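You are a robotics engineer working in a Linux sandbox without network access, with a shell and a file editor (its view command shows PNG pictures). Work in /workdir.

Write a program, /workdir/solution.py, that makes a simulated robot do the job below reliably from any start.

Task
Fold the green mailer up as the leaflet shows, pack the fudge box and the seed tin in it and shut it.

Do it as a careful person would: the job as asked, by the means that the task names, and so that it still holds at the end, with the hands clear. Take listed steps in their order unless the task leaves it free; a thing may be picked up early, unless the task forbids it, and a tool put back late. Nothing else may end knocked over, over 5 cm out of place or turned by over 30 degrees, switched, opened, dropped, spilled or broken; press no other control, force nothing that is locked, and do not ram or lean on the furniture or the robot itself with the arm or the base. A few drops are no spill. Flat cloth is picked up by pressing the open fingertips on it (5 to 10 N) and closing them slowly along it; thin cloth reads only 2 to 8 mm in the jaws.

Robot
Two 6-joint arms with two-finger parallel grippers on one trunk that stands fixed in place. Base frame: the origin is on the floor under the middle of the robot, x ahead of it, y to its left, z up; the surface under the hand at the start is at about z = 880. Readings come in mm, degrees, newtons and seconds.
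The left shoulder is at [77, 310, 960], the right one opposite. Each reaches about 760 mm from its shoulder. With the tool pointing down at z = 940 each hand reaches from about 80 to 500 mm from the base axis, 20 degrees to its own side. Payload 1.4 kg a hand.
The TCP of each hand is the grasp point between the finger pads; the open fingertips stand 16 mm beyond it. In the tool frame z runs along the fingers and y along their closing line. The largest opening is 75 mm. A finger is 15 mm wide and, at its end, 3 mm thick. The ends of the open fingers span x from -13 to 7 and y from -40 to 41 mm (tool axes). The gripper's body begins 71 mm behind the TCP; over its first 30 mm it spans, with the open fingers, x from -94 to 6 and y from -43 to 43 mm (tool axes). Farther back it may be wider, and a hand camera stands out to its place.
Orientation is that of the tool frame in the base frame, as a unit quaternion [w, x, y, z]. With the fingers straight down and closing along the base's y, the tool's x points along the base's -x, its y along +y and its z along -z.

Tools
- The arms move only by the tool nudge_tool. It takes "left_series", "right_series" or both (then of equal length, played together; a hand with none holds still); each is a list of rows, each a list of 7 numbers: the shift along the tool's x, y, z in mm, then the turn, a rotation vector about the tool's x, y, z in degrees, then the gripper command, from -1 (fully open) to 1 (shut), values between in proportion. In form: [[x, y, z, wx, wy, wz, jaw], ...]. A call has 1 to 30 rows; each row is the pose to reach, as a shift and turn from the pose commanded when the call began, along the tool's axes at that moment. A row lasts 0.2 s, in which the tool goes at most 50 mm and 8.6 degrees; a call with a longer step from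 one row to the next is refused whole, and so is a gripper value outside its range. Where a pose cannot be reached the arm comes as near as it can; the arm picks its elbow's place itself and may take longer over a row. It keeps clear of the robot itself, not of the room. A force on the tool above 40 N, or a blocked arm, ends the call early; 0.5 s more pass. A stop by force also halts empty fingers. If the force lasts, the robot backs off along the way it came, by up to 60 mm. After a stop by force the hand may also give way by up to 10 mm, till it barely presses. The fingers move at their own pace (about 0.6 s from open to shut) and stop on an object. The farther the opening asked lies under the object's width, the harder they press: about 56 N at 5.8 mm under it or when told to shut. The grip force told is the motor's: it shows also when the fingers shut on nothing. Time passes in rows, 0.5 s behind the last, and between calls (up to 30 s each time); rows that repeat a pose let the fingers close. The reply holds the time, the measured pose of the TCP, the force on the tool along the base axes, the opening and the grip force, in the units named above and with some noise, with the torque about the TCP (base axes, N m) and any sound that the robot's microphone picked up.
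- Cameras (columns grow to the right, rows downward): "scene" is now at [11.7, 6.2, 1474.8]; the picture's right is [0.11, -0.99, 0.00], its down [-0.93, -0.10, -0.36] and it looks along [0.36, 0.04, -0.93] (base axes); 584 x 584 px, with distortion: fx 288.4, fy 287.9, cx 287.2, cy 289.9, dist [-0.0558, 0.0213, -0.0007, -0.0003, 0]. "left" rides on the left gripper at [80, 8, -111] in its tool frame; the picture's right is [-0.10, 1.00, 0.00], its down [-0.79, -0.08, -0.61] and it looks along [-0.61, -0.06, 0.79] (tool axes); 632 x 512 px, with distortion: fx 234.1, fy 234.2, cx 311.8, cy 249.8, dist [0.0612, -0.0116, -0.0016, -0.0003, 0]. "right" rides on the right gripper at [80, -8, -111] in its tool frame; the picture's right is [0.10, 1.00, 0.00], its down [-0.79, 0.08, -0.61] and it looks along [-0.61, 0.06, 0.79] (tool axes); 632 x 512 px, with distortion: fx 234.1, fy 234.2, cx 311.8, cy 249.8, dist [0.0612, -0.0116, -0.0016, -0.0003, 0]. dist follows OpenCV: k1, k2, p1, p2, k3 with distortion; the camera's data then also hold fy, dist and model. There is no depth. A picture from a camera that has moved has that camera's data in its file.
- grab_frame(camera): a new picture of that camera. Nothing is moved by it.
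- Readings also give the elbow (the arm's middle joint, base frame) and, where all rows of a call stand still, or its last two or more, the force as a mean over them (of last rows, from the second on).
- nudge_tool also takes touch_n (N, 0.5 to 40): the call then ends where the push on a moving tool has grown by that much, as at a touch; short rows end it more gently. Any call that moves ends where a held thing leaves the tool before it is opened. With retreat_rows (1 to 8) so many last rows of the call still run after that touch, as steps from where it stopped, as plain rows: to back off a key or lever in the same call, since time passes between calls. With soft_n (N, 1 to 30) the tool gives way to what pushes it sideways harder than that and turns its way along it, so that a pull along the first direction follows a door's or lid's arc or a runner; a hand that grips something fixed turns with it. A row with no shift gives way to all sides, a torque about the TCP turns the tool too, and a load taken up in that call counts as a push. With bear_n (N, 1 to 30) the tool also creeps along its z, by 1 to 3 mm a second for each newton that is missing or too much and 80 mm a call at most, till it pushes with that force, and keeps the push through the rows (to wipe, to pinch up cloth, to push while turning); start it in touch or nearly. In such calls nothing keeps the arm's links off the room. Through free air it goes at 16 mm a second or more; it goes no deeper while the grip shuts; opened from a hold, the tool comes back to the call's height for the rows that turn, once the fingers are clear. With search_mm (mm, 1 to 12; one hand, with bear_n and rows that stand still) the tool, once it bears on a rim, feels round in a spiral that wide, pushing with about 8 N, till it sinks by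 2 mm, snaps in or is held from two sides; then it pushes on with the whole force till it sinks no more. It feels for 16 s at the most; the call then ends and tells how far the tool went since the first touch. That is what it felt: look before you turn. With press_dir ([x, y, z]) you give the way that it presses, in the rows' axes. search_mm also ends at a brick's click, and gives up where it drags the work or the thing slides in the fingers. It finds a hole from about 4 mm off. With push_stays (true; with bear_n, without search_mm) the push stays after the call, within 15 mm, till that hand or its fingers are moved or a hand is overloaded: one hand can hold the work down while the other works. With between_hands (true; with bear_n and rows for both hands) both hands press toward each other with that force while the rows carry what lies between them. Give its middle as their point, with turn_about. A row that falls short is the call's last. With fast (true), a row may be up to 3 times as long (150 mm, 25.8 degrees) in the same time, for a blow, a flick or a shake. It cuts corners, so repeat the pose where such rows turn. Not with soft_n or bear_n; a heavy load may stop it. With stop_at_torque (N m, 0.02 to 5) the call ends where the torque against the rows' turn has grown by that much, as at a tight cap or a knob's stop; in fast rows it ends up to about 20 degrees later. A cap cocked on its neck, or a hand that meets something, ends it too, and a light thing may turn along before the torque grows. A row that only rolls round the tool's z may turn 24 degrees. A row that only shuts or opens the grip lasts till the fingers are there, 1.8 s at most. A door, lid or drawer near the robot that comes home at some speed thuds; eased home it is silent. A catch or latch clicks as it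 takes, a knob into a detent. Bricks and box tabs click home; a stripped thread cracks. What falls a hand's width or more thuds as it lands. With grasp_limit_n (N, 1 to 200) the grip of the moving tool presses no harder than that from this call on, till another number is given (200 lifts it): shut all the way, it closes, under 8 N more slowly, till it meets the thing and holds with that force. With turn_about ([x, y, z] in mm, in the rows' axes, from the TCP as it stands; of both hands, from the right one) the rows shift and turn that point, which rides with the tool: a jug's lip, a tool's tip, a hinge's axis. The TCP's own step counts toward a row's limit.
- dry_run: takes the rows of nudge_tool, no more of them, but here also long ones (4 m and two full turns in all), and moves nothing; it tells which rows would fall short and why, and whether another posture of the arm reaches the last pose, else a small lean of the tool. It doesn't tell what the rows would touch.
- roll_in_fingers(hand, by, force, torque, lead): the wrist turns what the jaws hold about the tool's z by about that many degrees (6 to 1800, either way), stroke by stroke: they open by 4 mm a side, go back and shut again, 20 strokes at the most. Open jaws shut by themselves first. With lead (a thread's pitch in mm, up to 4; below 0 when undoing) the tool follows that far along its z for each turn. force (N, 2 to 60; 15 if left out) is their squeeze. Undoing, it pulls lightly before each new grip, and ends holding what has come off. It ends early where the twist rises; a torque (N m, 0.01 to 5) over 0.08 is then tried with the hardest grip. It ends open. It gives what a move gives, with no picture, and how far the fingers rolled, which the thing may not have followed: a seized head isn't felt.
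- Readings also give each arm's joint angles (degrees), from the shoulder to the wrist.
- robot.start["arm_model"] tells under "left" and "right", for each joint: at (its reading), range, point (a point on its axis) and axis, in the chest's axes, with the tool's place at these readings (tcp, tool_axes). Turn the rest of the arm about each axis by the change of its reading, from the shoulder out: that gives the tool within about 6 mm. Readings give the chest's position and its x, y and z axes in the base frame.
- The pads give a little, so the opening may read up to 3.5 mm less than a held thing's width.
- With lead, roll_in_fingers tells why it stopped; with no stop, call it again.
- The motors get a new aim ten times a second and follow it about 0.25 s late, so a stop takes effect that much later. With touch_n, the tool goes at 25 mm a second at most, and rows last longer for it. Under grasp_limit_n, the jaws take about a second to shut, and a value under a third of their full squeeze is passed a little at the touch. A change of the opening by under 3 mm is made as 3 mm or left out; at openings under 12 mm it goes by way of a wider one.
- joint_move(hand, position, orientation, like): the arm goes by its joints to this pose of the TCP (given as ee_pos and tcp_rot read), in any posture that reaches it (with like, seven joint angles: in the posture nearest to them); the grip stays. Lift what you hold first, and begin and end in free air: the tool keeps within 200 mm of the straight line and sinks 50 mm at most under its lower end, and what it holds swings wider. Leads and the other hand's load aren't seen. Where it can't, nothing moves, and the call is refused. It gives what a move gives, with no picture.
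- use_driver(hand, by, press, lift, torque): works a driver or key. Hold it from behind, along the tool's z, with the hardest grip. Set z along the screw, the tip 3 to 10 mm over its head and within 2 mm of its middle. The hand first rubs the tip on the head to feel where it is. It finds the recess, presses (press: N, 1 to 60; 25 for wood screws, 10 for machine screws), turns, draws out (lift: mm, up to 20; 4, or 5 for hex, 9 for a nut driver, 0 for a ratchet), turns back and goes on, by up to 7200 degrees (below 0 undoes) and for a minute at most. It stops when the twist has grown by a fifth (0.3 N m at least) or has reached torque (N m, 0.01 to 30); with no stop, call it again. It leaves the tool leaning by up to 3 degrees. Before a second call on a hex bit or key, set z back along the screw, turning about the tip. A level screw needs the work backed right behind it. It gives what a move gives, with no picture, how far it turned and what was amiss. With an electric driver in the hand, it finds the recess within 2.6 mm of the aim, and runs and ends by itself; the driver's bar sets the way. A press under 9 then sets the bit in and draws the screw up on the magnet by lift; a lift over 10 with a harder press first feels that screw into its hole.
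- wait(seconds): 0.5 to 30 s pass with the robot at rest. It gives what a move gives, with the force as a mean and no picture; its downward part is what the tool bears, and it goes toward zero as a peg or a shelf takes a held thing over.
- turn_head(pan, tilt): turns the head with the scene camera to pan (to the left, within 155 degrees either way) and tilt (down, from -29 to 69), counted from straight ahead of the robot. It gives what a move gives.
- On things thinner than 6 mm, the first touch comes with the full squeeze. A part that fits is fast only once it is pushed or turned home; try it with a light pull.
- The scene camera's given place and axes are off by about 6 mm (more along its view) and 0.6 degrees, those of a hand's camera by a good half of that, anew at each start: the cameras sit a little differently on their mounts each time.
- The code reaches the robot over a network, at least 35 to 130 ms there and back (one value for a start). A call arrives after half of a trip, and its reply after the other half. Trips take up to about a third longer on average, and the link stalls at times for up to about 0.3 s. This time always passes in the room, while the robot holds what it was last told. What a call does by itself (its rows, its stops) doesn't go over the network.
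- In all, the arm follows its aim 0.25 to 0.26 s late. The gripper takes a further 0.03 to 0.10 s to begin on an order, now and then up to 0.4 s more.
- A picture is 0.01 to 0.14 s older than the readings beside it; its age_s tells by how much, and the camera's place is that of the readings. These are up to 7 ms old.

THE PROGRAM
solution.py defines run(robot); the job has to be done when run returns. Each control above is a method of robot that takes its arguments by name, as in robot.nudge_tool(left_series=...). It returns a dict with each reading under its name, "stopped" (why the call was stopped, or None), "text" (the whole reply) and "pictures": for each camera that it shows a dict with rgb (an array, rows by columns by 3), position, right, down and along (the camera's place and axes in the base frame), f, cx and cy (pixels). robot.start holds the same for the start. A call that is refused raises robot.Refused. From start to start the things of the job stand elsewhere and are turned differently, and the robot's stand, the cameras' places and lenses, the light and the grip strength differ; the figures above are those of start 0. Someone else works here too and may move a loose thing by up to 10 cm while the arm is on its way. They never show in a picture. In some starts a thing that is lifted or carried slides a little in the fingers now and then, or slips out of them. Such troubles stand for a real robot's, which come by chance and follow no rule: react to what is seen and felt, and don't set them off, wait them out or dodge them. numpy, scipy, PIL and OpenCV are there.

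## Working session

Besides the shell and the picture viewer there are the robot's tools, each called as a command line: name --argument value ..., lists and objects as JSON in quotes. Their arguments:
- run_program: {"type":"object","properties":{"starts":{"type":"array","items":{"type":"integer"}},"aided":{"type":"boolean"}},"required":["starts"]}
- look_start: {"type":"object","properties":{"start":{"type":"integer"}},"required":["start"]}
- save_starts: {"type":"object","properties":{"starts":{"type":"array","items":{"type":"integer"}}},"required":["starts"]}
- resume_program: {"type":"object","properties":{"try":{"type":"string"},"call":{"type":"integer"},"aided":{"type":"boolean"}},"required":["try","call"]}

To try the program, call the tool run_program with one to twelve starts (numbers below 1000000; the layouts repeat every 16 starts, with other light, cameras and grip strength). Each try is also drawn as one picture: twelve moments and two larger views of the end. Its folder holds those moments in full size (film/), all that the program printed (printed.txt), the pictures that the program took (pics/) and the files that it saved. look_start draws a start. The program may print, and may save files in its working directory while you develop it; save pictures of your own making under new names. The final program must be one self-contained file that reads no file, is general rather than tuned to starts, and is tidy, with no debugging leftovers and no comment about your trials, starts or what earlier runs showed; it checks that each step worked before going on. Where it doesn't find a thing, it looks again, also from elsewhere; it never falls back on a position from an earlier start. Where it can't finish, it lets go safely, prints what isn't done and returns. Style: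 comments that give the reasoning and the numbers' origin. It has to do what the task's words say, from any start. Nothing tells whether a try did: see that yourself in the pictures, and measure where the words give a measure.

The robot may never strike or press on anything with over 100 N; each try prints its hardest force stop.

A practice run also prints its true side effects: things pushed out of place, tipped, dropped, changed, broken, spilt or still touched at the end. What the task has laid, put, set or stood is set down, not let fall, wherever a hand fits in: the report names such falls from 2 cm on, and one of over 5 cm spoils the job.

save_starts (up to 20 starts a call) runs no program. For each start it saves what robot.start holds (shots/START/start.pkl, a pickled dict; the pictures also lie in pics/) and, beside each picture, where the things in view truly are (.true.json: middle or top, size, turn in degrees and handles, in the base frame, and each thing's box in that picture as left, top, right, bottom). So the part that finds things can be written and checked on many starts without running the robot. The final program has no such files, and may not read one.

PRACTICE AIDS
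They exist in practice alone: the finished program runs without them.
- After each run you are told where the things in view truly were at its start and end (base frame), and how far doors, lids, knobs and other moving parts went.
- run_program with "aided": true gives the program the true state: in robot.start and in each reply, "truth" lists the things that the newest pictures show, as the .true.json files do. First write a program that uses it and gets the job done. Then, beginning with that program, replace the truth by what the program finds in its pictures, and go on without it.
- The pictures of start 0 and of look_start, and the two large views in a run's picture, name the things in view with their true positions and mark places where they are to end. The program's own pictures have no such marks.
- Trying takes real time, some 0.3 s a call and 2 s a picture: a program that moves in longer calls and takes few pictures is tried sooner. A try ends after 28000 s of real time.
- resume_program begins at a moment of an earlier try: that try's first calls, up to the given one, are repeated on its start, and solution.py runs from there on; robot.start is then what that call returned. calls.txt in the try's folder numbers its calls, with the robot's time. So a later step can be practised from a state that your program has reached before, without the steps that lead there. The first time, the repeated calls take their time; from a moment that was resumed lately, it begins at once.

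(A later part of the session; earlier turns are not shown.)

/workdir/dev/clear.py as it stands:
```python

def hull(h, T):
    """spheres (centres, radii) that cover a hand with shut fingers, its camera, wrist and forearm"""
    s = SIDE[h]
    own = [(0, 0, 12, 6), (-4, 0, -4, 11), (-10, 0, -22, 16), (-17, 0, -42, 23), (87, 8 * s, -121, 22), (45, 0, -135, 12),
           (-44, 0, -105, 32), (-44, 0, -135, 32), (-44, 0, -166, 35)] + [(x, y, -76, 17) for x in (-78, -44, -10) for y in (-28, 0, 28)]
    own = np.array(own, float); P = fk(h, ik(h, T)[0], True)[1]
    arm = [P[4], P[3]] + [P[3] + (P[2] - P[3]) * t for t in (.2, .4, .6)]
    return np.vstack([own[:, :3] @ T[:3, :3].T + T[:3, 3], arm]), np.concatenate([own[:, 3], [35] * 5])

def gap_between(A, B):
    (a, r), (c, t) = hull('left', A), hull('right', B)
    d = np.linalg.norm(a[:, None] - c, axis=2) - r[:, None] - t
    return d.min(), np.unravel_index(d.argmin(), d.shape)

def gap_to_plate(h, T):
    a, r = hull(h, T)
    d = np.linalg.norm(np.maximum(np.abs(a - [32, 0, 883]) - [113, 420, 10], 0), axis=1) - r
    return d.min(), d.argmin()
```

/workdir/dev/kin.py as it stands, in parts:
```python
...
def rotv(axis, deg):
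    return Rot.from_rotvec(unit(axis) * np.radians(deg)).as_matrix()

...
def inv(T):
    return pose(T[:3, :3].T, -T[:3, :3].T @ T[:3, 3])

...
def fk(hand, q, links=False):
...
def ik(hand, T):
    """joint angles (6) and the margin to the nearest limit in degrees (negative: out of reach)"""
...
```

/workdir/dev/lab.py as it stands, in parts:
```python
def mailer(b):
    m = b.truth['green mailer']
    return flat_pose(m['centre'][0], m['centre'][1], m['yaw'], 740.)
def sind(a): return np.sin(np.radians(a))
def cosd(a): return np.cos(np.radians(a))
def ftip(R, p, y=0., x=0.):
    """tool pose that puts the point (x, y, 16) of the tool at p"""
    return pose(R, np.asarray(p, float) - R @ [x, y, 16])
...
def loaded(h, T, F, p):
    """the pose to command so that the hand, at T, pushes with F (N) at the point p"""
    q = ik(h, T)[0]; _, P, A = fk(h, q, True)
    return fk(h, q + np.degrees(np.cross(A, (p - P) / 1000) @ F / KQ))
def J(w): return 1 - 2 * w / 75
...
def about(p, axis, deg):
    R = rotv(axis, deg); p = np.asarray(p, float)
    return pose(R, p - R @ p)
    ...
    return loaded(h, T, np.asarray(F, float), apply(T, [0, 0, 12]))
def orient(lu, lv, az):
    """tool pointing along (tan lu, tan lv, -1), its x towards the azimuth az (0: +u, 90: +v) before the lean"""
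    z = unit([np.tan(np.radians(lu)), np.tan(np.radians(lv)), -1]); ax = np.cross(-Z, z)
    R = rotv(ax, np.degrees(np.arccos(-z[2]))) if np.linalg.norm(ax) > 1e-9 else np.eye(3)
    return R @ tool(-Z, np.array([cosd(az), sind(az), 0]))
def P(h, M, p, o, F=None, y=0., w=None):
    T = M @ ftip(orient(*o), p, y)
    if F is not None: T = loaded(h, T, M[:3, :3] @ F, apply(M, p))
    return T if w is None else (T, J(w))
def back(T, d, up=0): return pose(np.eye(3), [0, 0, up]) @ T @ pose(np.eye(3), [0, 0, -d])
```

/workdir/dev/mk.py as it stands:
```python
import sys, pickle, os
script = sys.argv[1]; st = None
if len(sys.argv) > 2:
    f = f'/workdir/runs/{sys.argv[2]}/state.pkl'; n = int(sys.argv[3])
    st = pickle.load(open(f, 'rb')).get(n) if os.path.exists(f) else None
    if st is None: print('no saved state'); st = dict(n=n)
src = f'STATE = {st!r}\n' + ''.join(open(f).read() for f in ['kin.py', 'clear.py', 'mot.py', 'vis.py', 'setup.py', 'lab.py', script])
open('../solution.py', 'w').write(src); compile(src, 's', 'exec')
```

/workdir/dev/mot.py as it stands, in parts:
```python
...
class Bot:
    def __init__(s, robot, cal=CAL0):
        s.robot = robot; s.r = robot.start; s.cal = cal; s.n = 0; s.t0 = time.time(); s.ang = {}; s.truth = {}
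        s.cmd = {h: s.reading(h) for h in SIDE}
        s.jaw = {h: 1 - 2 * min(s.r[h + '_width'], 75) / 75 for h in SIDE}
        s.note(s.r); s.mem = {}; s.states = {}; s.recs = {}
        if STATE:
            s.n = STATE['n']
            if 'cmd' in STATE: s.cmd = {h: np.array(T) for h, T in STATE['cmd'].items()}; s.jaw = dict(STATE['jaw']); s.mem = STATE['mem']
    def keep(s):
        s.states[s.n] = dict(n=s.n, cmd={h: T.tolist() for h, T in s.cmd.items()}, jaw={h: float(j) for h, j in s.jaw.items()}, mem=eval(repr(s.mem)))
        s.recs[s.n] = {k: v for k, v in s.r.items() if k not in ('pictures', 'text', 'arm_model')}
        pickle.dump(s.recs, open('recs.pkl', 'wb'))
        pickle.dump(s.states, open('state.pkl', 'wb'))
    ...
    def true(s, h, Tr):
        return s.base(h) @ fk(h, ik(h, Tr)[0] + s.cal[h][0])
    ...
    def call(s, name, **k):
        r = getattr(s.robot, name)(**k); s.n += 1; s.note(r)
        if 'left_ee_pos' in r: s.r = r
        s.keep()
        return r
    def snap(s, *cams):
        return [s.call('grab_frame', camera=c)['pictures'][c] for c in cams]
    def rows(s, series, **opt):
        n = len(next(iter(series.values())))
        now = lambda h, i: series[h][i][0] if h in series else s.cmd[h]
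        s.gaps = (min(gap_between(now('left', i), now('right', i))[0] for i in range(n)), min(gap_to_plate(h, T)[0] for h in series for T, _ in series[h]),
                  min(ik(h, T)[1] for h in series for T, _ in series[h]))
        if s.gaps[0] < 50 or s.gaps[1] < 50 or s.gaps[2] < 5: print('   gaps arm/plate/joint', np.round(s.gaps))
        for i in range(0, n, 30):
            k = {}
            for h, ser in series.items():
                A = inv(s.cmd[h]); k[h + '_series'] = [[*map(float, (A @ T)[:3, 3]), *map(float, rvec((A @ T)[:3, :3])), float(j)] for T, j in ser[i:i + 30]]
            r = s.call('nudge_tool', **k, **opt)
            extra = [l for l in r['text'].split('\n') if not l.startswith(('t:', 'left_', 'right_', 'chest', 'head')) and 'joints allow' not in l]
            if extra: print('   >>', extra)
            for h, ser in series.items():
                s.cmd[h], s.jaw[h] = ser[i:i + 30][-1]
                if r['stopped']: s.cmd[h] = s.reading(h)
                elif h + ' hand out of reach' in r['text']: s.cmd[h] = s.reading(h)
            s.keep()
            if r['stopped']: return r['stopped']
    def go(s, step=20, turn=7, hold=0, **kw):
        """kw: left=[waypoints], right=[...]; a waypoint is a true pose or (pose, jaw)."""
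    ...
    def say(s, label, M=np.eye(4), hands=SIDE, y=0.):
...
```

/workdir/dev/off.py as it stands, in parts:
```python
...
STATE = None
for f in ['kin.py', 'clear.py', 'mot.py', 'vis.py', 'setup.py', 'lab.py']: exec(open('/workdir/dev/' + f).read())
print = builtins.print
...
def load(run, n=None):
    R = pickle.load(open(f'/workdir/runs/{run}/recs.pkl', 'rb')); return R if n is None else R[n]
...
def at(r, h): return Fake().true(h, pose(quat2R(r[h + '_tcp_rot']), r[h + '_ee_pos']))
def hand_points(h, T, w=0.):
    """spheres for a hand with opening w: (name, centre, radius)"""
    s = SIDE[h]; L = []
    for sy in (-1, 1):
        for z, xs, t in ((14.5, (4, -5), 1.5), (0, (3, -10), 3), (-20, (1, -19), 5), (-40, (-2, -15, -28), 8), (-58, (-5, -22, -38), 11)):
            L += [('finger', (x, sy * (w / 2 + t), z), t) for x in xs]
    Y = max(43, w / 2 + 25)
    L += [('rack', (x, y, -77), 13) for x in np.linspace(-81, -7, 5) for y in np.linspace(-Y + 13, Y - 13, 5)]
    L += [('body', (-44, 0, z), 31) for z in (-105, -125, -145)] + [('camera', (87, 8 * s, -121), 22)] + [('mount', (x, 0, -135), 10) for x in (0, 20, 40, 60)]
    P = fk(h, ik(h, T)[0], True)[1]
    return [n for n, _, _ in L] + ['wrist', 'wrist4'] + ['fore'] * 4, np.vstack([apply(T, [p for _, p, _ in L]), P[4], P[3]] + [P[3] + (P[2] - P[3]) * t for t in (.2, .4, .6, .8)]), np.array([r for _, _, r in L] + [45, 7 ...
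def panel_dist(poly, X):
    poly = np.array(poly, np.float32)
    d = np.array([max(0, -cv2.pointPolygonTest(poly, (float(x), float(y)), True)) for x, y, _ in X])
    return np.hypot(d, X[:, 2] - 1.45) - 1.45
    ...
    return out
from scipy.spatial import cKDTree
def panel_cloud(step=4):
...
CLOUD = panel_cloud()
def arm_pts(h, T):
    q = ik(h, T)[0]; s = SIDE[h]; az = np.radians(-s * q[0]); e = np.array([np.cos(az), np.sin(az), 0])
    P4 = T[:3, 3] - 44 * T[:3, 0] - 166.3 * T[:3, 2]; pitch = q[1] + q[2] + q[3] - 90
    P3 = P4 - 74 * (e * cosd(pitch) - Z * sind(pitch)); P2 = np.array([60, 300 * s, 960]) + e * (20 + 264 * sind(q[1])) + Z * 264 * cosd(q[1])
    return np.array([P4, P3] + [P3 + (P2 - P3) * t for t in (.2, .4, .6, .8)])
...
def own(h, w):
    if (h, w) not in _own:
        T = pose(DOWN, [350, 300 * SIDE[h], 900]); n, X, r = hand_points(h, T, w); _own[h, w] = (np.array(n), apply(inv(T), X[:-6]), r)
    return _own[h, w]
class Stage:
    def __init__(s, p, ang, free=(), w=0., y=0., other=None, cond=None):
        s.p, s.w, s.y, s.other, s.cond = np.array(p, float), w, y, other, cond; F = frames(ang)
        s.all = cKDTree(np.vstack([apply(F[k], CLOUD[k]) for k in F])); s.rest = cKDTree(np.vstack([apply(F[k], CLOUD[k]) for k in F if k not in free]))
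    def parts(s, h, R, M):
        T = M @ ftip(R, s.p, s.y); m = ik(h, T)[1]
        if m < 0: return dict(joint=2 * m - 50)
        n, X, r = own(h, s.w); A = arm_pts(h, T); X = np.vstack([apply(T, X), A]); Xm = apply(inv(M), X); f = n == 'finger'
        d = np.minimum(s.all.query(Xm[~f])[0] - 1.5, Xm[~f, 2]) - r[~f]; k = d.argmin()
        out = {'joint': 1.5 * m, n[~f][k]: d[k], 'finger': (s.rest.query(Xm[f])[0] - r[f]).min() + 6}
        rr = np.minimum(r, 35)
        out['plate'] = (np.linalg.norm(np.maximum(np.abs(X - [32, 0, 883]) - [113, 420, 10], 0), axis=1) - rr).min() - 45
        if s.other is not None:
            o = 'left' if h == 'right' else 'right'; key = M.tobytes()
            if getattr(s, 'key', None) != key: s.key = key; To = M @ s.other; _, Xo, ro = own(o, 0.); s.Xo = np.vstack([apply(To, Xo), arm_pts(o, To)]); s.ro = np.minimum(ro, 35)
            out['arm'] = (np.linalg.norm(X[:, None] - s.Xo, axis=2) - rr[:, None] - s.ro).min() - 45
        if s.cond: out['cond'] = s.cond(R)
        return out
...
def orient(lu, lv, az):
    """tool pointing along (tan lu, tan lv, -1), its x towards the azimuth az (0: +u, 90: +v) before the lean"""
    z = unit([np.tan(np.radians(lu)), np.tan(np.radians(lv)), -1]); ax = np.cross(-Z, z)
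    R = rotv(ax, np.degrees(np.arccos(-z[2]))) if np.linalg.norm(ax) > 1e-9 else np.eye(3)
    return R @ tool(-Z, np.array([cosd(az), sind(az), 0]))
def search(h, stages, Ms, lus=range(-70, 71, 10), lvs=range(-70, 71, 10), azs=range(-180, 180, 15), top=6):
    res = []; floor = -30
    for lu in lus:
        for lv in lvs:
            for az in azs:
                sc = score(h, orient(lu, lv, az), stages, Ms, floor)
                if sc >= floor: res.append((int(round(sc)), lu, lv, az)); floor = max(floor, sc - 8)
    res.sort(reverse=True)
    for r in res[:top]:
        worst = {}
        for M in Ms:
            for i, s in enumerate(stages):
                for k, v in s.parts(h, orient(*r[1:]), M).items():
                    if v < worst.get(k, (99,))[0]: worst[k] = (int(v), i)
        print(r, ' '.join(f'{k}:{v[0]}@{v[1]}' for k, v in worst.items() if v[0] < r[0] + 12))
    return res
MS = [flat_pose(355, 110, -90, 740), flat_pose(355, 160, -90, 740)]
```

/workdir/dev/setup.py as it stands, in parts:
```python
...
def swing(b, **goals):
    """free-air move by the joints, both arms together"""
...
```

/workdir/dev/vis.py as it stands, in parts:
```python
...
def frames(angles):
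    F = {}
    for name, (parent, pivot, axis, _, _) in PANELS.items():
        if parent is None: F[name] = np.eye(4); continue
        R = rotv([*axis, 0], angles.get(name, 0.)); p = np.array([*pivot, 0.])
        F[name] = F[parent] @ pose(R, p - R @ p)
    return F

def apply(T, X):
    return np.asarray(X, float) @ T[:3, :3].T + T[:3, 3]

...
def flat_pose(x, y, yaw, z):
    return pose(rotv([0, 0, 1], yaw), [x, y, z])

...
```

```bash
cd /workdir/dev; python3 - <<'EOF'
s = open('off.py').read()
i = s.index('def hand_points'); j = s.index('def panel_dist'); k = s.index('from scipy.spatial import cKDTree'); l = s.index('class Stage')
geo = s[i:j] + s[k:l] + '''
NAMES = {'front wall': 'front', 'back wall': 'back', 'lid': 'lid', 'tuck flap': 'flap'}
for w, c in (('left', 'L'), ('right', 'R')):
    NAMES.update({f'{w} front ear': 'front ear ' + c, f'{w} back ear': 'back ear ' + c, f'{w} outer wall': 'outer ' + c, f'{w} wall top': 'top ' + c, f'{w} inner wall': 'inner ' + c, f'{w} lid wing': 'wing ' + c})
def sweep(h, Ts, ws, M, ang, lim=4):
    F = frames(ang); pts = np.vstack([apply(F[k], CLOUD[k]) for k in F]); lab = [k for k in F for _ in CLOUD[k]]; tree = cKDTree(pts); out = {}
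    for i, (T, w) in enumerate(zip(Ts, ws)):
        n, X, r = own(h, float(round(w / 5) * 5)); X = apply(inv(M), np.vstack([apply(T, X), arm_pts(h, T)])); d, k = tree.query(X); d = d - r - 1
        for a in np.nonzero(d < lim)[0]:
            key = n[a] + '/' + lab[k[a]]
            if d[a] < out.get(key, (99,))[0]: out[key] = (int(d[a]), i)
        for a in np.nonzero((X[:, 2] - r < lim) & (n != 'finger'))[0]: out[n[a] + '/table'] = (int(X[a, 2] - r[a]), i)
    return out
'''
open('geo.py', 'w').write(geo)
s = s[:i] + s[j:k] + s[l:]
s = s.replace("'lab.py']", "'lab.py', 'geo.py']")
a = s.index('def orient'); c = s.index('def search'); s = s[:a] + s[c:]
open('off.py', 'w').write(s)
m = open('mk.py').read().replace("'lab.py', script", "'lab.py', 'geo.py', script"); open('mk.py', 'w').write(m)
m = open('mot.py').read()
m = m.replace("        for i in range(0, n, 30):\n", """        if 'green mailer' in s.truth:
            for h, ser in series.items():
                hit = sweep(h, [s.true(h, T) for T, _ in ser], [37.5 * (1 - j) for _, j in ser], mailer(s), {NAMES[k]: a for k, a in s.ang.items() if k in NAMES})
                hit = {k: v for k, v in hit.items() if s.loud or not k.startswith('finger')}
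                if hit: print('   near', h[0], len(ser), ' '.join(f'{k}:{d}@{i}' for k, (d, i) in hit.items()))
        for i in range(0, n, 30):
""").replace("s.ang = {};", "s.ang = {}; s.loud = False;").replace("mem=eval(repr(s.mem)))", "mem=eval(repr(s.mem)), ang=dict(s.ang))").replace("s.mem = STATE['mem']", "s.mem = STATE['mem']; s.ang = {**STATE.get('ang', {}), **s.ang}")
open('mot.py', 'w').write(m)
EOF
cat > p5.py <<'EOF'
exec(open('off.py').read())
R = load('024_start0')
for n in R: print(n, [(t['name'][13:], t['now']) for t in R[n].get('truth', []) if t['name'].endswith(('back wall','left lid wing'))])
M = flat_pose(352,115,-89,740); A = at(R[154], 'left'); B = at(R[155], 'left')
qa, qb = ik('left', A)[0], ik('left', B)[0]; print(qa, qb)
Ts = [fk('left', qa + (qb - qa) * t) for t in np.linspace(0, 1, 12)]
print(np.array([apply(inv(M) @ T, [0,0,16]) for T in Ts])); print(sweep('left', Ts, [0]*12, M, {'back':59.6,'wing L':23}))
EOF
python3 p5.py
```

```text
154 [('left lid wing', 19.0), ('back wall', 37.8)]
155 [('left lid wing', 19.0)]
156 [('left lid wing', 17.8), ('back wall', 35.6)]
157 [('left lid wing', 17.8), ('back wall', 35.6)]
158 [('left lid wing', 17.8), ('back wall', 35.6)]
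159 [('left lid wing', 17.8), ('back wall', 35.6)]
160 [('back wall', 35.6)]
161 [('back wall', 35.6)]
162 [('back wall', 35.6)]
163 [('back wall', 35.6)]
164 [('back wall', 35.6)]
165 [('left lid wing', 17.8), ('back wall', 35.6)]
166 [('left lid wing', 17.8), ('back wall', 35.6)]
[-18.   27.8  91.3  67.9  36.1 -70.6] [-20.3  62.3  60.3  69.7  35.5  18.9]
[[-173.5   77.7  175.3]
 [-174.8   83.1  170. ]
 [-175.8   88.7  164.8]
 [-176.4   94.6  159.4]
 [-176.9  100.8  154. ]
 [-177.2  107.5  148.4]
 [-177.4  114.6  142.4]
 [-177.6  122.2  136.1]
 [-177.9  130.   129.4]
 [-178.2  138.3  122.1]
 [-178.8  146.8  114.1]
 [-179.6  155.4  105.4]]
{}
```

```bash
cd /workdir/dev; cat > e19.py <<'EOF'

def run(robot):
    b = Bot(robot); M = mailer(b); L = lambda *a, **k: P('left', M, *a, **k); R = lambda *a, **k: P('right', M, *a, **k)
    ol, oh = (55, 15, -45), (-30, 10, -105)
    def lid(a, l, u=-100, off=-7, F=0): return L(apply(frames({'back': a, 'lid': l})['lid'], [u, 205, off]), ol, F * np.array([0, -sind(a + l), cosd(a + l)]))
    b.go(left=[lid(70, 5, -185), lid(35, 0, -185, -25), lid(35, 0, -110, -20)], step=30); b.say('under', M, ['left'])
    for a, l in ((55, 6), (80, 8), (100, 11), (120, 13), (130, 14), (138, 15)):
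        b.go(left=[lid(a, l, F=1.5)], step=30); b.say(f'arc {a}', M, ['left'])
    b.snap('left'); b.call('wait', seconds=4); b.say('held', M)
    b.go(left=[lid(a, 5) for a in (120, 100, 80, 55)], step=20); b.say('back', M, ['left']); b.snap('left')
EOF
python3 mk.py e19.py 024_start0 166
```

```text
(no output)
```

resume_program --try "024_start0" --call 166 --aided true

```text
start 0: the program ran to its end; ended at 236 s after 11 calls; force stops 0; side effects: gift box right roll is still touched; picture: runs/025_start0/film.png
truly, at the start (base frame, mm): green mailer middle [352.0, 92.0, 741.0], turned -76.0 degrees; fudge box middle [465.0, -228.0, 759.0], turned 94.0 degrees; green mailer inside top [356.0, 93.0, 743.0], turned -76.0 degrees; seed tin middle [565.0, -226.0, 758.0], turned 87.0 degrees; coffee bean beaker middle [390.0, -600.0, 920.0], turned 90.0 degrees; sponge middle [535.0, -505.0, 896.0]; green mailer left inner wall middle [299.0, 298.0, 741.0], turned to 0.0 degrees (shut 90.0, open 0.0); green mailer left wall top middle [308.0, 263.0, 741.0], turned to 0.0 degrees (shut 90.0, open 0.0); green mailer left outer wall middle [317.0, 229.0, 741.0], turned to 0.0 degrees (shut 90.0, open 0.0); green mailer left back ear middle [413.0, 247.0, 741.0], turned to 0.0 degrees (shut 90.0, open 0.0); green mailer left front ear middle [224.0, 198.0, 741.0], turned to -0.0 degrees (shut 90.0, open 0.0); green mailer left lid wing middle [513.0, 259.0, 741.0], turned to 0.0 degrees (shut 90.0, open 0.0); gift board middle [515.0, -227.0, 744.0], turned 91.0 degrees
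truly, at the end (base frame, mm): green mailer middle [349.0, 113.0, 742.0], turned -89.0 degrees; fudge box middle [465.0, -228.0, 759.0], turned 94.0 degrees; green mailer inside top [353.0, 114.0, 743.0], turned -89.0 degrees; seed tin middle [565.0, -226.0, 758.0], turned 87.0 degrees; green mailer right wall top middle [352.0, -63.0, 741.0], turned to -0.1 degrees (shut 90.0, open 0.0); green mailer right inner wall middle [353.0, -99.0, 742.0], turned to 0.5 degrees (shut 90.0, open 0.0); green mailer right outer wall middle [351.0, -27.0, 741.0], turned to -0.0 degrees (shut 90.0, open 0.0); green mailer left lid wing middle [435.0, 235.0, 871.0], turned to 19.3 degrees (shut 90.0, open 0.0); green mailer right front ear middle [281.0, -23.0, 772.0], turned to -0.7 degrees (shut 90.0, open 0.0); green mailer right back ear middle [426.0, -20.0, 772.0], turned to -0.9 degrees (shut 90.0, open 0.0); green mailer left back ear middle [421.0, 250.0, 772.0], turned to -0.9 degrees (shut 90.0, open 0.0); green mailer lid middle [445.0, 115.0, 868.0], turned to 1.2 degrees (shut 90.0, open 0.0); green mailer tuck flap middle [465.0, 116.0, 960.0], turned to 0.0 degrees (shut 90.0, open 0.0); green mailer back wall middle [423.0, 115.0, 773.0], turned to 76.1 degrees (shut 90.0, open 0.0); green mailer right lid wing middle [447.0, -6.0, 869.0], turned to 1.2 degrees (shut 90.0, open 0.0); green mailer left outer wall middle [346.0, 254.0, 742.0], turned to 0.1 degrees (shut 90.0, open 0.0)
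truly, parts that move: green mailer left inner wall turns from 90 (shut) to 0 (open) degrees: 0 at the start, 0 to 0 on the way, -0 at the end; green mailer left wall top turns from 90 (shut) to 0 (open) degrees: 0 at the start, -0.1 to 0 on the way, -0.1 at the end; green mailer left outer wall turns from 90 (shut) to 0 (open) degrees: 0 at the start, 0 to 0.6 on the way, 0.1 at the end; green mailer left back ear turns from 90 (shut) to 0 (open) degrees: 0 at the start, -5.8 to 0 on the way, -0.9 at the end; green mailer left front ear turns from 90 (shut) to 0 (open) degrees: -0 at the start, -0.8 to -0 on the way, -0.8 at the end; green mailer left lid wing turns from 90 (shut) to 0 (open) degrees: 0 at the start, 0 to 23.9 on the way, 19.3 at the end; green mailer front wall turns from 90 (shut) to 0 (open) degrees: 83.3 at the start, 83.2 to 83.3 on the way, 83.2 at the end; green mailer right front ear turns from 90 (shut) to 0 (open) degrees: -0.7 at the start, -0.7 to -0.7 on the way, -0.7 at the end
```

```bash
cd /workdir/runs; cat $(ls -d 0* | tail -1)/log.txt
```

```text
[167 222.2] under l:[-110.4  191.1   60.2] d[0.4 0.3 2.9] F[-4  7 -3] w0.0 M[349, 113, 742] -89.0 0 BW=36.5 FW=83.2 LLW=19.5 RBE=1.1 RFE=-0.7 RIW=0.5
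[168 223.4] arc 55 l:[-99.9 143.6 111.9] d[ 1.1 -0.   3.9] F[-4  5 -2] w0.0 M[349, 113, 749] -89.0 3 BW=55.3 LLW=23.9 L=0.9 RBE=1.0 RFE=-0.7 RIW=0.5 ROW=1.9 RWT=1.1
[169 224.6] arc 80 l:[-99.5  87.7 134.6] d[-0.  -3.   2.2] F[-2  5 -2] w0.0 M[349, 113, 751] -89.0 4 BW=81.6 LLW=22.0 L=2.7 RBE=-0.5 RFE=-0.7 RIW=0.5 ROW=1.9 RWT=1.8
[170 225.6] arc 100 l:[-101.    36.3  131.2] d[ 0.8 -3.7  2.1] F[-2  6 -2] w0.0 M[349, 113, 747] -89.0 3 LFE=-0.8 LLW=21.8 L=4.4 RBE=-0.9 RFE=-0.7 RIW=0.5 RLW=1.2 ROW=1.9 RWT=0.6
[171 226.6] arc 120 l:[-100.3   -9.8  111.2] d[-0.5 -3.9  0.7] F[-2  4 -2] w0.0 M[349, 113, 742] -89.0 0 LFE=-0.8 LLW=19.6 LOW=0.6 L=5.2 RBE=-0.9 RFE=-0.7 RIW=0.5 RLW=1.2
[172 227.4] arc 130 l:[-100.2  -28.9   95.5] d[-0.9 -4.1 -0.1] F[-1  2  3] w0.0 M[349, 113, 742] -89.0 0 LFE=-0.8 LLW=19.5 L=5.2 RBE=-0.9 RFE=-0.7 RIW=0.5 RLW=1.2
   gaps arm/plate/joint [291.  48.  34.]
[173 228.2] arc 138 l:[-99.9 -42.   81.4] d[-1.4 -4.1 -1.7] F[-2  2  5] w0.0 M[349, 113, 742] -89.0 0 LBE=-1.9 LFE=-0.8 LLW=19.5 L=13.0 RBE=-2.1 RFE=-0.7 RIW=0.5 RLW=1.2
[175 232.8] held l:[-100.   -42.4   81.3] d[-1.3 -3.7 -1.6] F[0 1 3] w0.0 r:[180.4 -27.5  -7. ] d[ 28.5  -4.6 -22.6] F[ 7 -1 30] w0.0 M[349, 113, 742] -89.0 0 LBE=-5.8 LFE=-0.8 LLW=19.5 L=11.0 RBE=-5.8 RFE=-0.7 RIW=0.5 RLW=1.2
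[176 236.1] back l:[-99.9 146.4 112.3] d[-0.1  0.1  1.1] F[ 1 -6  1] w0.0 M[349, 113, 742] -89.0 0 BW=76.1 LBE=-0.9 LLW=19.3 L=1.2 RBE=-0.9 RFE=-0.7 RIW=0.5 RLW=1.2
```

```bash
cd /workdir/dev; cat > p6.py <<'EOF'
exec(open('off.py').read())
H = ftip(orient(-30,10,-105), [170,-20,1])
def ear(which, th, bw=78, r=45, zz=32):
    ang={'front':84,'back':bw,'wing L':20,'front ear L':th if which=='front' else 0,'back ear L':th if which=='back' else 0}
    k=which+' ear L'; F=frames(ang)[k]; sg = -1 if which=='front' else 1
    n=-F[:3,2]
    return Stage(apply(F,[-105-r,sg*(66.5+zz),-7]),ang,(k,),other=H,cond=(lambda R: 60*(-R[:,2]@n)+ (5 if th>130 else 25)))
for which in ('front','back'):
    st=[ear(which,t) for t in (0,45,90,120,145)]+([ear(which,0,90),ear(which,45,90),ear(which,145,70)] if which=='back' else [])
    print(which); search('left',st,MS,top=5)
    if which=='back':
        print('0..90'); search('left',st[:3],MS,top=3); print('90..'); search('left',st[2:5],MS,top=3)
EOF
python3 p6.py
```

```text
front
(24, 40, 10, -150) finger:23@4 plate:31@0 cond:24@4
(22, 50, 10, -150) joint:26@0 camera:32@0 finger:21@4 cond:27@0 rack:33@2
(21, 70, 40, -90) joint:25@3 camera:22@0 finger:21@4 plate:22@0 cond:24@4 rack:24@1
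(21, 60, 20, -120) camera:20@0 finger:21@4 plate:30@0 cond:28@4
(21, 60, 10, -120) camera:27@0 finger:26@4 plate:31@0 cond:27@0 rack:21@3
back
(10, 50, 10, 15) rack:11@0 cond:10@0
(9, 50, 10, 30) joint:9@4 rack:9@0 cond:10@0 camera:10@4
(9, 50, 0, 15) rack:8@7 finger:19@4 cond:16@0
(8, 70, 30, -75) rack:8@4 cond:9@0
(7, 70, 20, -75) joint:7@0 rack:6@7 cond:13@0
0..90
(16, 50, 0, -45) rack:16@0 cond:16@0
(16, 50, 0, -60) rack:15@2 cond:16@0
(15, 50, 0, 0) rack:14@0 cond:16@0
90..
(34, 30, 30, -165) joint:38@0 rack:36@2 finger:34@2
(34, 30, 30, -180) joint:34@0 rack:38@1 finger:33@2
(34, 20, 30, -165) joint:37@0 rack:41@1 finger:34@2 cond:43@0
```

```bash
cd /workdir/dev; cat > e20.py <<'EOF'

def run(robot):
    b = Bot(robot); M = mailer(b); L = lambda *a, **k: P('left', M, *a, **k); R = lambda *a, **k: P('right', M, *a, **k)
    def ear(sg, th, r=45, off=7, F=0., z=32):
        d = np.array([-cosd(th), -sg * sind(th), 0]); n = np.array([-sind(th), sg * cosd(th), 0]); t = np.clip(th / 110, 0, 1)
        o = (50, 10, -110) if sg < 0 else (55 - 10 * t, 25 * t, -60 - 50 * t)
        return L(np.array([-105, sg * 70, z]) + r * d + off * n, o, -F * n)
    b.go(left=[L([-190, 146, 112], (55, 15, -45)), ear(1, -25, 85), ear(1, -25)], step=30); b.say('behind', M, ['left'])
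    for th in (45, 90, 120, 145):
        b.go(left=[ear(1, t, F=1) for t in range(th - 30, th + 1, 15)], step=30); b.say(f'back ear {th}', M, ['left'])
    b.snap('left'); b.call('wait', seconds=1.5); b.say('held', M, ['left'])
    b.go(left=[ear(1, t) for t in (130, 110, 90, 70, 50)], step=30); b.say('released', M, ['left'])
    b.go(left=[L([-190, 0, 40], (50, 10, -110)), ear(-1, -20, 90), ear(-1, -20)], step=30); b.say('in front', M, ['left'])
    for th in (45, 90, 120, 145):
        b.go(left=[ear(-1, t, F=1) for t in range(th - 30, th + 1, 15)], step=30); b.say(f'front ear {th}', M, ['left'])
    b.snap('left'); b.call('wait', seconds=1.5); b.say('held', M, ['left'])
    b.go(left=[ear(-1, t) for t in (130, 110, 90, 70, 50)] + [L([-190, -20, 80], (50, 10, -110))], step=30); b.say('released', M, ['left']); b.snap('left')
EOF
python3 mk.py e20.py 025_start0 177
```

```text
(no output)
```

resume_program --try "025_start0" --call 177 --aided true

```text
start 0: the program ran to its end; ended at 261 s after 17 calls; force stops 0; side effects: gift box right roll is still touched; picture: runs/026_start0/film.png
truly, at the start (base frame, mm): green mailer middle [352.0, 92.0, 741.0], turned -76.0 degrees; fudge box middle [465.0, -228.0, 759.0], turned 94.0 degrees; green mailer inside top [356.0, 93.0, 743.0], turned -76.0 degrees; seed tin middle [565.0, -226.0, 758.0], turned 87.0 degrees; coffee bean beaker middle [390.0, -600.0, 920.0], turned 90.0 degrees; sponge middle [535.0, -505.0, 896.0]; green mailer left inner wall middle [299.0, 298.0, 741.0], turned to 0.0 degrees (shut 90.0, open 0.0); green mailer left wall top middle [308.0, 263.0, 741.0], turned to 0.0 degrees (shut 90.0, open 0.0); green mailer left outer wall middle [317.0, 229.0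, 741.0], turned to 0.0 degrees (shut 90.0, open 0.0); green mailer left back ear middle [413.0, 247.0, 741.0], turned to 0.0 degrees (shut 90.0, open 0.0); green mailer left front ear middle [224.0, 198.0, 741.0], turned to -0.0 degrees (shut 90.0, open 0.0); green mailer left lid wing middle [513.0, 259.0, 741.0], turned to 0.0 degrees (shut 90.0, open 0.0); gift board middle [515.0, -227.0, 744.0], turned 91.0 degrees
truly, at the end (base frame, mm): green mailer middle [348.0, 114.0, 742.0], turned -89.0 degrees; fudge box middle [465.0, -228.0, 759.0], turned 94.0 degrees; green mailer inside top [352.0, 114.0, 743.0], turned -89.0 degrees; seed tin middle [565.0, -226.0, 758.0], turned 87.0 degrees; green mailer right wall top middle [352.0, -63.0, 741.0], turned to -0.1 degrees (shut 90.0, open 0.0); green mailer right inner wall middle [353.0, -98.0, 742.0], turned to 0.5 degrees (shut 90.0, open 0.0); green mailer right outer wall middle [351.0, -27.0, 741.0], turned to -0.0 degrees (shut 90.0, open 0.0); green mailer right front ear middle [280.0, -23.0, 772.0], turned to -0.7 degrees (shut 90.0, open 0.0); green mailer left inner wall middle [344.0, 326.0, 742.0], turned to -0.0 degrees (shut 90.0, open 0.0); green mailer left wall top middle [344.0, 291.0, 742.0], turned to -0.1 degrees (shut 90.0, open 0.0); green mailer left front ear middle [274.0, 247.0, 772.0], turned to -1.5 degrees (shut 90.0, open 0.0); green mailer left outer wall middle [345.0, 255.0, 742.0], turned to 0.1 degrees (shut 90.0, open 0.0); green mailer right back ear middle [425.0, -19.0, 772.0], turned to -0.6 degrees (shut 90.0, open 0.0); green mailer left back ear middle [391.0, 226.0, 779.0], turned to 78.0 degrees (shut 90.0, open 0.0); green mailer left lid wing middle [424.0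, 228.0, 873.0], turned to 49.2 degrees (shut 90.0, open 0.0); green mailer right lid wing middle [446.0, -5.0, 870.0], turned to 1.2 degrees (shut 90.0, open 0.0)
truly, parts that move: green mailer left inner wall turns from 90 (shut) to 0 (open) degrees: 0 at the start, -0.1 to 0 on the way, -0 at the end; green mailer left wall top turns from 90 (shut) to 0 (open) degrees: 0 at the start, -0.1 to 0 on the way, -0.1 at the end; green mailer left outer wall turns from 90 (shut) to 0 (open) degrees: 0 at the start, 0 to 0.6 on the way, 0.1 at the end; green mailer left back ear turns from 90 (shut) to 0 (open) degrees: 0 at the start, -5.8 to 141.8 on the way, 78 at the end; green mailer left front ear turns from 90 (shut) to 0 (open) degrees: -0 at the start, -1.5 to -0 on the way, -1.5 at the end; green mailer left lid wing turns from 90 (shut) to 0 (open) degrees: 0 at the start, 0 to 92.1 on the way, 49.2 at the end; green mailer right wall top turns from 90 (shut) to 0 (open) degrees: -0.1 at the start, -0.1 to 2.4 on the way, -0.1 at the end; green mailer right inner wall turns from 90 (shut) to 0 (open) degrees: 0.5 at the start, 0.5 to 0.5 on the way, 0.5 at the end
```

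```bash
cd /workdir/runs; cat $(ls -d 0* | tail -1)/log.txt
```

```text
[178 238.6] behind l:[-142.7   93.4   29.8] d[-0.1  2.   2.2] F[-3  5 -3] w0.0 M[349, 114, 742] -89.0 0 BW=76.1 LBE=-0.9 LFE=-0.8 LLW=19.2 RBE=-0.9 RFE=-0.7 RIW=0.5
[179 240.4] back ear 45 l:[-140.8   44.2   29.9] d[ 0.3 -3.1  2.9] F[-3  2 -2] w0.0 M[348, 114, 742] -89.0 0 BW=81.8 LBE=45.6 LFE=-0.8 LLW=19.2 RBE=-0.9 RFE=-0.7 RIW=0.5
   near l 6 rack/wing L:-9@5
[180 242.2] back ear 90 l:[-110.4   25.9   31.9] d[ 0.2 -1.6  1.4] F[-4  2 -2] w0.0 M[348, 114, 743] -89.0 1 BW=81.6 LBE=87.2 LFE=-0.8 LLW=26.9 RBE=-0.9 RFE=-0.7 RIW=0.5 ROW=0.9
   near l 4 rack/wing L:-12@2 body/wing L:2@3
[181 243.6] back ear 120 l:[-90.1  29.4  31.3] d[ 2.9 -0.8  2.1] F[-6  3 -2] w0.0 M[348, 113, 752] -89.0 4 BW=81.5 LBE=116.2 LFE=-0.8 LLW=59.5 RBE=-0.9 RFE=-0.7 RIW=0.5 ROW=2.0 RWT=2.2
   near l 3 rack/wing L:-13@0 body/wing L:-8@2
[182 244.8] back ear 145 l:[-73.6  39.   31.2] d[2.  2.  2.1] F[-5 -3  1] w0.0 M[348, 113, 753] -89.0 5 BW=72.6 LBE=141.7 LFE=-0.8 LLW=91.9 RBE=-0.4 RFE=-0.7 RIW=0.5 ROW=1.9 RWT=2.4
[184 247.0] held l:[-73.5  39.2  31.2] d[1.9 1.8 2. ] F[-3 -3  3] w0.0 M[348, 113, 753] -89.0 5 BW=72.6 LBE=141.8 LFE=-0.8 LLW=92.1 RBE=-0.4 RFE=-0.7 RIW=0.5 ROW=1.9 RWT=2.4
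   near l 8 rack/wing L:3@0
[185 249.2] released l:[-139.8   39.6   30.7] d[0.5 0.4 1.3] F[ 3 -4  2] w0.0 M[348, 114, 742] -89.0 0 BW=76.6 LBE=78.1 LFE=-0.8 LLW=49.2 RBE=-0.6 RFE=-0.7 RIW=0.5
   gaps arm/plate/joint [342.  28.  33.]
   >> ["left hand out of reach, approached as far as the arm can: row 7 (row 7: the arm would meet the robot's body; short by 9.0 mm and 0.0 degrees)"]
[186 251.2] in front l:[-186.2  -71.3   34.4] d[0. 0. 0.] F[-1  2 -2] w0.0 M[348, 114, 742] -89.0 0 FW=83.2 LBE=78.1 LFE=-0.8 RBE=-0.6 RFE=-0.7 RIW=0.5 RLW=1.2
   gaps arm/plate/joint [332.  46.  38.]
[187 252.6] front ear 45 l:[-142.5  -42.3   31.7] d[1.7 1.2 1.4] F[ 0 -3  2] w0.0 M[348, 114, 742] -89.0 0 FW=82.4 LBE=78.0 LFE=-1.5 LLW=49.2 RBE=-0.6 RFE=-0.7 RIW=0.5
[188 253.8] front ear 90 l:[-111.8  -27.3   30.9] d[1.5 1.9 2.5] F[-2  4 -3] w0.0 M[348, 114, 742] -89.0 0 FW=82.4 LBE=78.0 LFE=-1.5 LLW=49.2 RBE=-0.6 RFE=-0.7 RIW=0.5
[189 255.0] front ear 120 l:[-88.9 -31.1  30. ] d[1.9 1.7 3.1] F[-1  3 -2] w0.0 M[348, 114, 742] -89.0 0 FW=82.4 LBE=78.0 LFE=-1.5 LLW=49.2 RBE=-0.6 RFE=-0.7 RIW=0.5
[190 256.2] front ear 145 l:[-72.9 -43.5  30.3] d[1.9 2.1 2.5] F[-1  4 -2] w0.0 M[348, 114, 742] -89.0 0 BW=76.6 FW=82.4 LBE=78.0 LFE=-1.5 RBE=-0.6 RFE=-0.7 RIW=0.5
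[192 258.4] held l:[-72.9 -43.6  30.3] d[1.9 2.2 2.5] F[-1  1 -2] w0.0 M[348, 114, 742] -89.0 0 BW=76.6 FW=82.4 LBE=78.0 LFE=-1.5 RBE=-0.6 RFE=-0.7 RIW=0.5
[193 260.6] released l:[-189.6  -20.5   79.6] d[-0.4  0.5  0.4] F[ 1 -2 -1] w0.0 M[348, 114, 742] -89.0 0 LBE=78.0 LFE=-1.5 LLW=49.2 RBE=-0.6 RFE=-0.7 RIW=0.5 RLW=1.2
```

```bash
cd /workdir/dev; cat > e21.py <<'EOF'

def run(robot):
    b = Bot(robot); M = mailer(b); L = lambda *a, **k: P('left', M, *a, **k); R = lambda *a, **k: P('right', M, *a, **k)
    op = (0, 6, 0)
    b.go(right=[back(b.at('right'), 0, 100)], step=40)
    swing(b, right=(R([55, -72, 85], op), J(40)))
    b.go(right=[R([55, -68, 28], op), R([55, -68, 28], op, w=0)], step=25, hold=2); b.say('pinched', M, ['right'])
    M = flat_pose(400, 115, -90, 740.)
    def ear(sg, th, r=45, off=7, F=0., z=32):
        d = np.array([-cosd(th), -sg * sind(th), 0]); n = np.array([-sind(th), sg * cosd(th), 0])
        return L(np.array([-105, sg * 70, z]) + r * d + off * n, (50, 10, -110), -F * n)
    b.go(right=[R([55, -68, 28], op), R([55, -68, 28], op, [0, 0, -6])], left=[L([-200, -40, 60], (50, 10, -110)), ear(-1, -15, 90)], step=20); b.say('moved', M)
    M = mailer(b)
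    b.go(left=[ear(-1, -15)] + [ear(-1, t, F=1) for t in range(0, 151, 15)], step=30); b.say('front ear', M, ['left'])
    def jaws(I, O, F=None):
        I, O = np.array(I, float), np.array(O, float); w = np.linalg.norm(I - O); lam = np.degrees(np.arctan2(I[1] - O[1], O[0] - I[0]))
        return one((I + O) / 2, lam, F, w)
    def one(c, lam, F=None, w=0.):
        p = [-c[0], -20, c[1]]; T = M @ ftip(rotv(V, -lam) @ orient(0, 12, -90), p)
        if F is not None: T = loaded('left', T, M[:3, :3] @ [-F[0], 0, F[1]], apply(M, p))
        return T, J(w)
    b.go(left=[ear(-1, t) for t in (130, 110, 90, 70, 50)] + [L([-200, -20, 50], (50, 10, -110)), one((270, 30), 55), one((265, 6), 55)], step=30); b.say('released', M, ['left'])
    A = b.at('right'); A[2, 3] += 1
    b.go(right=[M @ about([108, 0, 0], V, 7) @ inv(M) @ A]); b.say('rolled', M, ['right'])
    b.go(left=[one((226, 6), 55)]); b.say('in', M, ['left'])
    arc = lambda t, r=112: (108.4 + r * cosd(t) + 4 * sind(t), 1.5 + r * sind(t) - 4 * cosd(t))
    b.go(right=[loaded('right', A, [0, 0, -8], A[:3, 3])], left=[one(arc(12), 55)]); b.say('unrolled', M)
    for ts in ((25, 40), (55, 70), (85, 98)):
        b.go(left=[one(arc(t), 55 - max(t - 60, 0) / 4, (-sind(t), cosd(t))) for t in ts], step=30); b.say(f'side {ts}', M, ['left'])
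    b.snap('left')
    for I, O, F in (((90, 110), (132, 66), (-1.5, 0)), ((73, 100), (118, 56), (-1.5, -1)), ((60, 76), (111, 43), (0, -2)), ((63, 45), (110, 25), (0, -2)), ((80, 26), (110, 19), (0, -1))):
        b.go(left=[jaws(I, O, F)], step=12); b.say(f'roll {I}', M, ['left'])
    b.snap('left')
    b.go(left=[one((105, 20), 0, None, 11)], step=8, hold=1); b.say('closed', M, ['left'])
    b.go(left=[one((105, 20), 0, None, 0)], hold=2); b.say('squeezed', M, ['left']); b.snap('left')
    b.go(left=[one((100, 20), 0, None, 40), one((100, 90), 0, None, 40)], hold=1); b.say('off', M, ['left']); b.snap('left')
EOF
python3 mk.py e21.py 026_start0 194
```

```text
(no output)
```

resume_program --try "026_start0" --call 194 --aided true

```text
start 0: the program ran to its end; ended at 292 s after 24 calls; force stops 3, the hardest at 55 N; side effects: gift box front is still touched; gift box left side is still touched; gift box left inner is still touched; picture: runs/027_start0/film.png
truly, at the start (base frame, mm): green mailer middle [352.0, 92.0, 741.0], turned -76.0 degrees; fudge box middle [465.0, -228.0, 759.0], turned 94.0 degrees; green mailer inside top [356.0, 93.0, 743.0], turned -76.0 degrees; seed tin middle [565.0, -226.0, 758.0], turned 87.0 degrees; coffee bean beaker middle [390.0, -600.0, 920.0], turned 90.0 degrees; sponge middle [535.0, -505.0, 896.0]; green mailer left inner wall middle [299.0, 298.0, 741.0], turned to 0.0 degrees (shut 90.0, open 0.0); green mailer left wall top middle [308.0, 263.0, 741.0], turned to 0.0 degrees (shut 90.0, open 0.0); green mailer left outer wall middle [317.0, 229.0, 741.0], turned to 0.0 degrees (shut 90.0, open 0.0); green mailer left back ear middle [413.0, 247.0, 741.0], turned to 0.0 degrees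 (shut 90.0, open 0.0); green mailer left front ear middle [224.0, 198.0, 741.0], turned to -0.0 degrees (shut 90.0, open 0.0); green mailer left lid wing middle [513.0, 259.0, 741.0], turned to 0.0 degrees (shut 90.0, open 0.0); gift board middle [515.0, -227.0, 744.0], turned 91.0 degrees
truly, at the end (base frame, mm): green mailer middle [398.0, 95.0, 741.0], turned -92.0 degrees; fudge box middle [465.0, -228.0, 759.0], turned 94.0 degrees; green mailer inside top [402.0, 95.0, 743.0], turned -92.0 degrees; seed tin middle [565.0, -226.0, 758.0], turned 87.0 degrees; green mailer left front ear middle [363.0, 196.0, 775.0], turned to 99.9 degrees (shut 90.0, open 0.0); green mailer left wall top middle [403.0, 201.0, 810.0], turned to 15.8 degrees (shut 90.0, open 0.0); green mailer left inner wall middle [402.0, 172.0, 798.0], turned to 101.1 degrees (shut 90.0, open 0.0); green mailer left outer wall middle [403.0, 202.0, 774.0], turned to 91.0 degrees (shut 90.0, open 0.0); green mailer front wall middle [329.0, 98.0, 774.0], turned to 85.4 degrees (shut 90.0, open 0.0); green mailer left back ear middle [449.0, 196.0, 780.0], turned to 92.2 degrees (shut 90.0, open 0.0); green mailer right front ear middle [323.0, -37.0, 773.0], turned to -0.7 degrees (shut 90.0, open 0.0); green mailer right outer wall middle [392.0, -46.0, 742.0], turned to 0.6 degrees (shut 90.0, open 0.0); green mailer left lid wing middle [489.0, 204.0, 873.0], turned to 49.1 degrees (shut 90.0, open 0.0); green mailer back wall middle [474.0, 91.0, 773.0], turned to 73.8 degrees (shut 90.0, open 0.0); green mailer right wall top middle [391.0, -82.0, 742.0], turned to 1.2 degrees (shut 90.0, open 0.0); green mailer right back ear middle [468.0, -43.0, 771.0], turned to -0.6 degrees (shut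 90.0, open 0.0)
truly, parts that move: green mailer left inner wall turns from 90 (shut) to 0 (open) degrees: 0 at the start, -0.1 to 106.7 on the way, 101.1 at the end; green mailer left wall top turns from 90 (shut) to 0 (open) degrees: 0 at the start, -0.1 to 35.3 on the way, 15.8 at the end; green mailer left outer wall turns from 90 (shut) to 0 (open) degrees: 0 at the start, 0 to 91 on the way, 91 at the end; green mailer left back ear turns from 90 (shut) to 0 (open) degrees: 0 at the start, -0.9 to 141.8 on the way, 92.2 at the end; green mailer left front ear turns from 90 (shut) to 0 (open) degrees: -0 at the start, -1.5 to 156.7 on the way, 99.9 at the end; green mailer left lid wing turns from 90 (shut) to 0 (open) degrees: 0 at the start, 0 to 92.1 on the way, 49.1 at the end; green mailer right wall top turns from 90 (shut) to 0 (open) degrees: -0.1 at the start, -0.1 to 2.4 on the way, 1.2 at the end; green mailer right inner wall turns from 90 (shut) to 0 (open) degrees: 0.5 at the start, 0.5 to 0.5 on the way, 0.5 at the end
```

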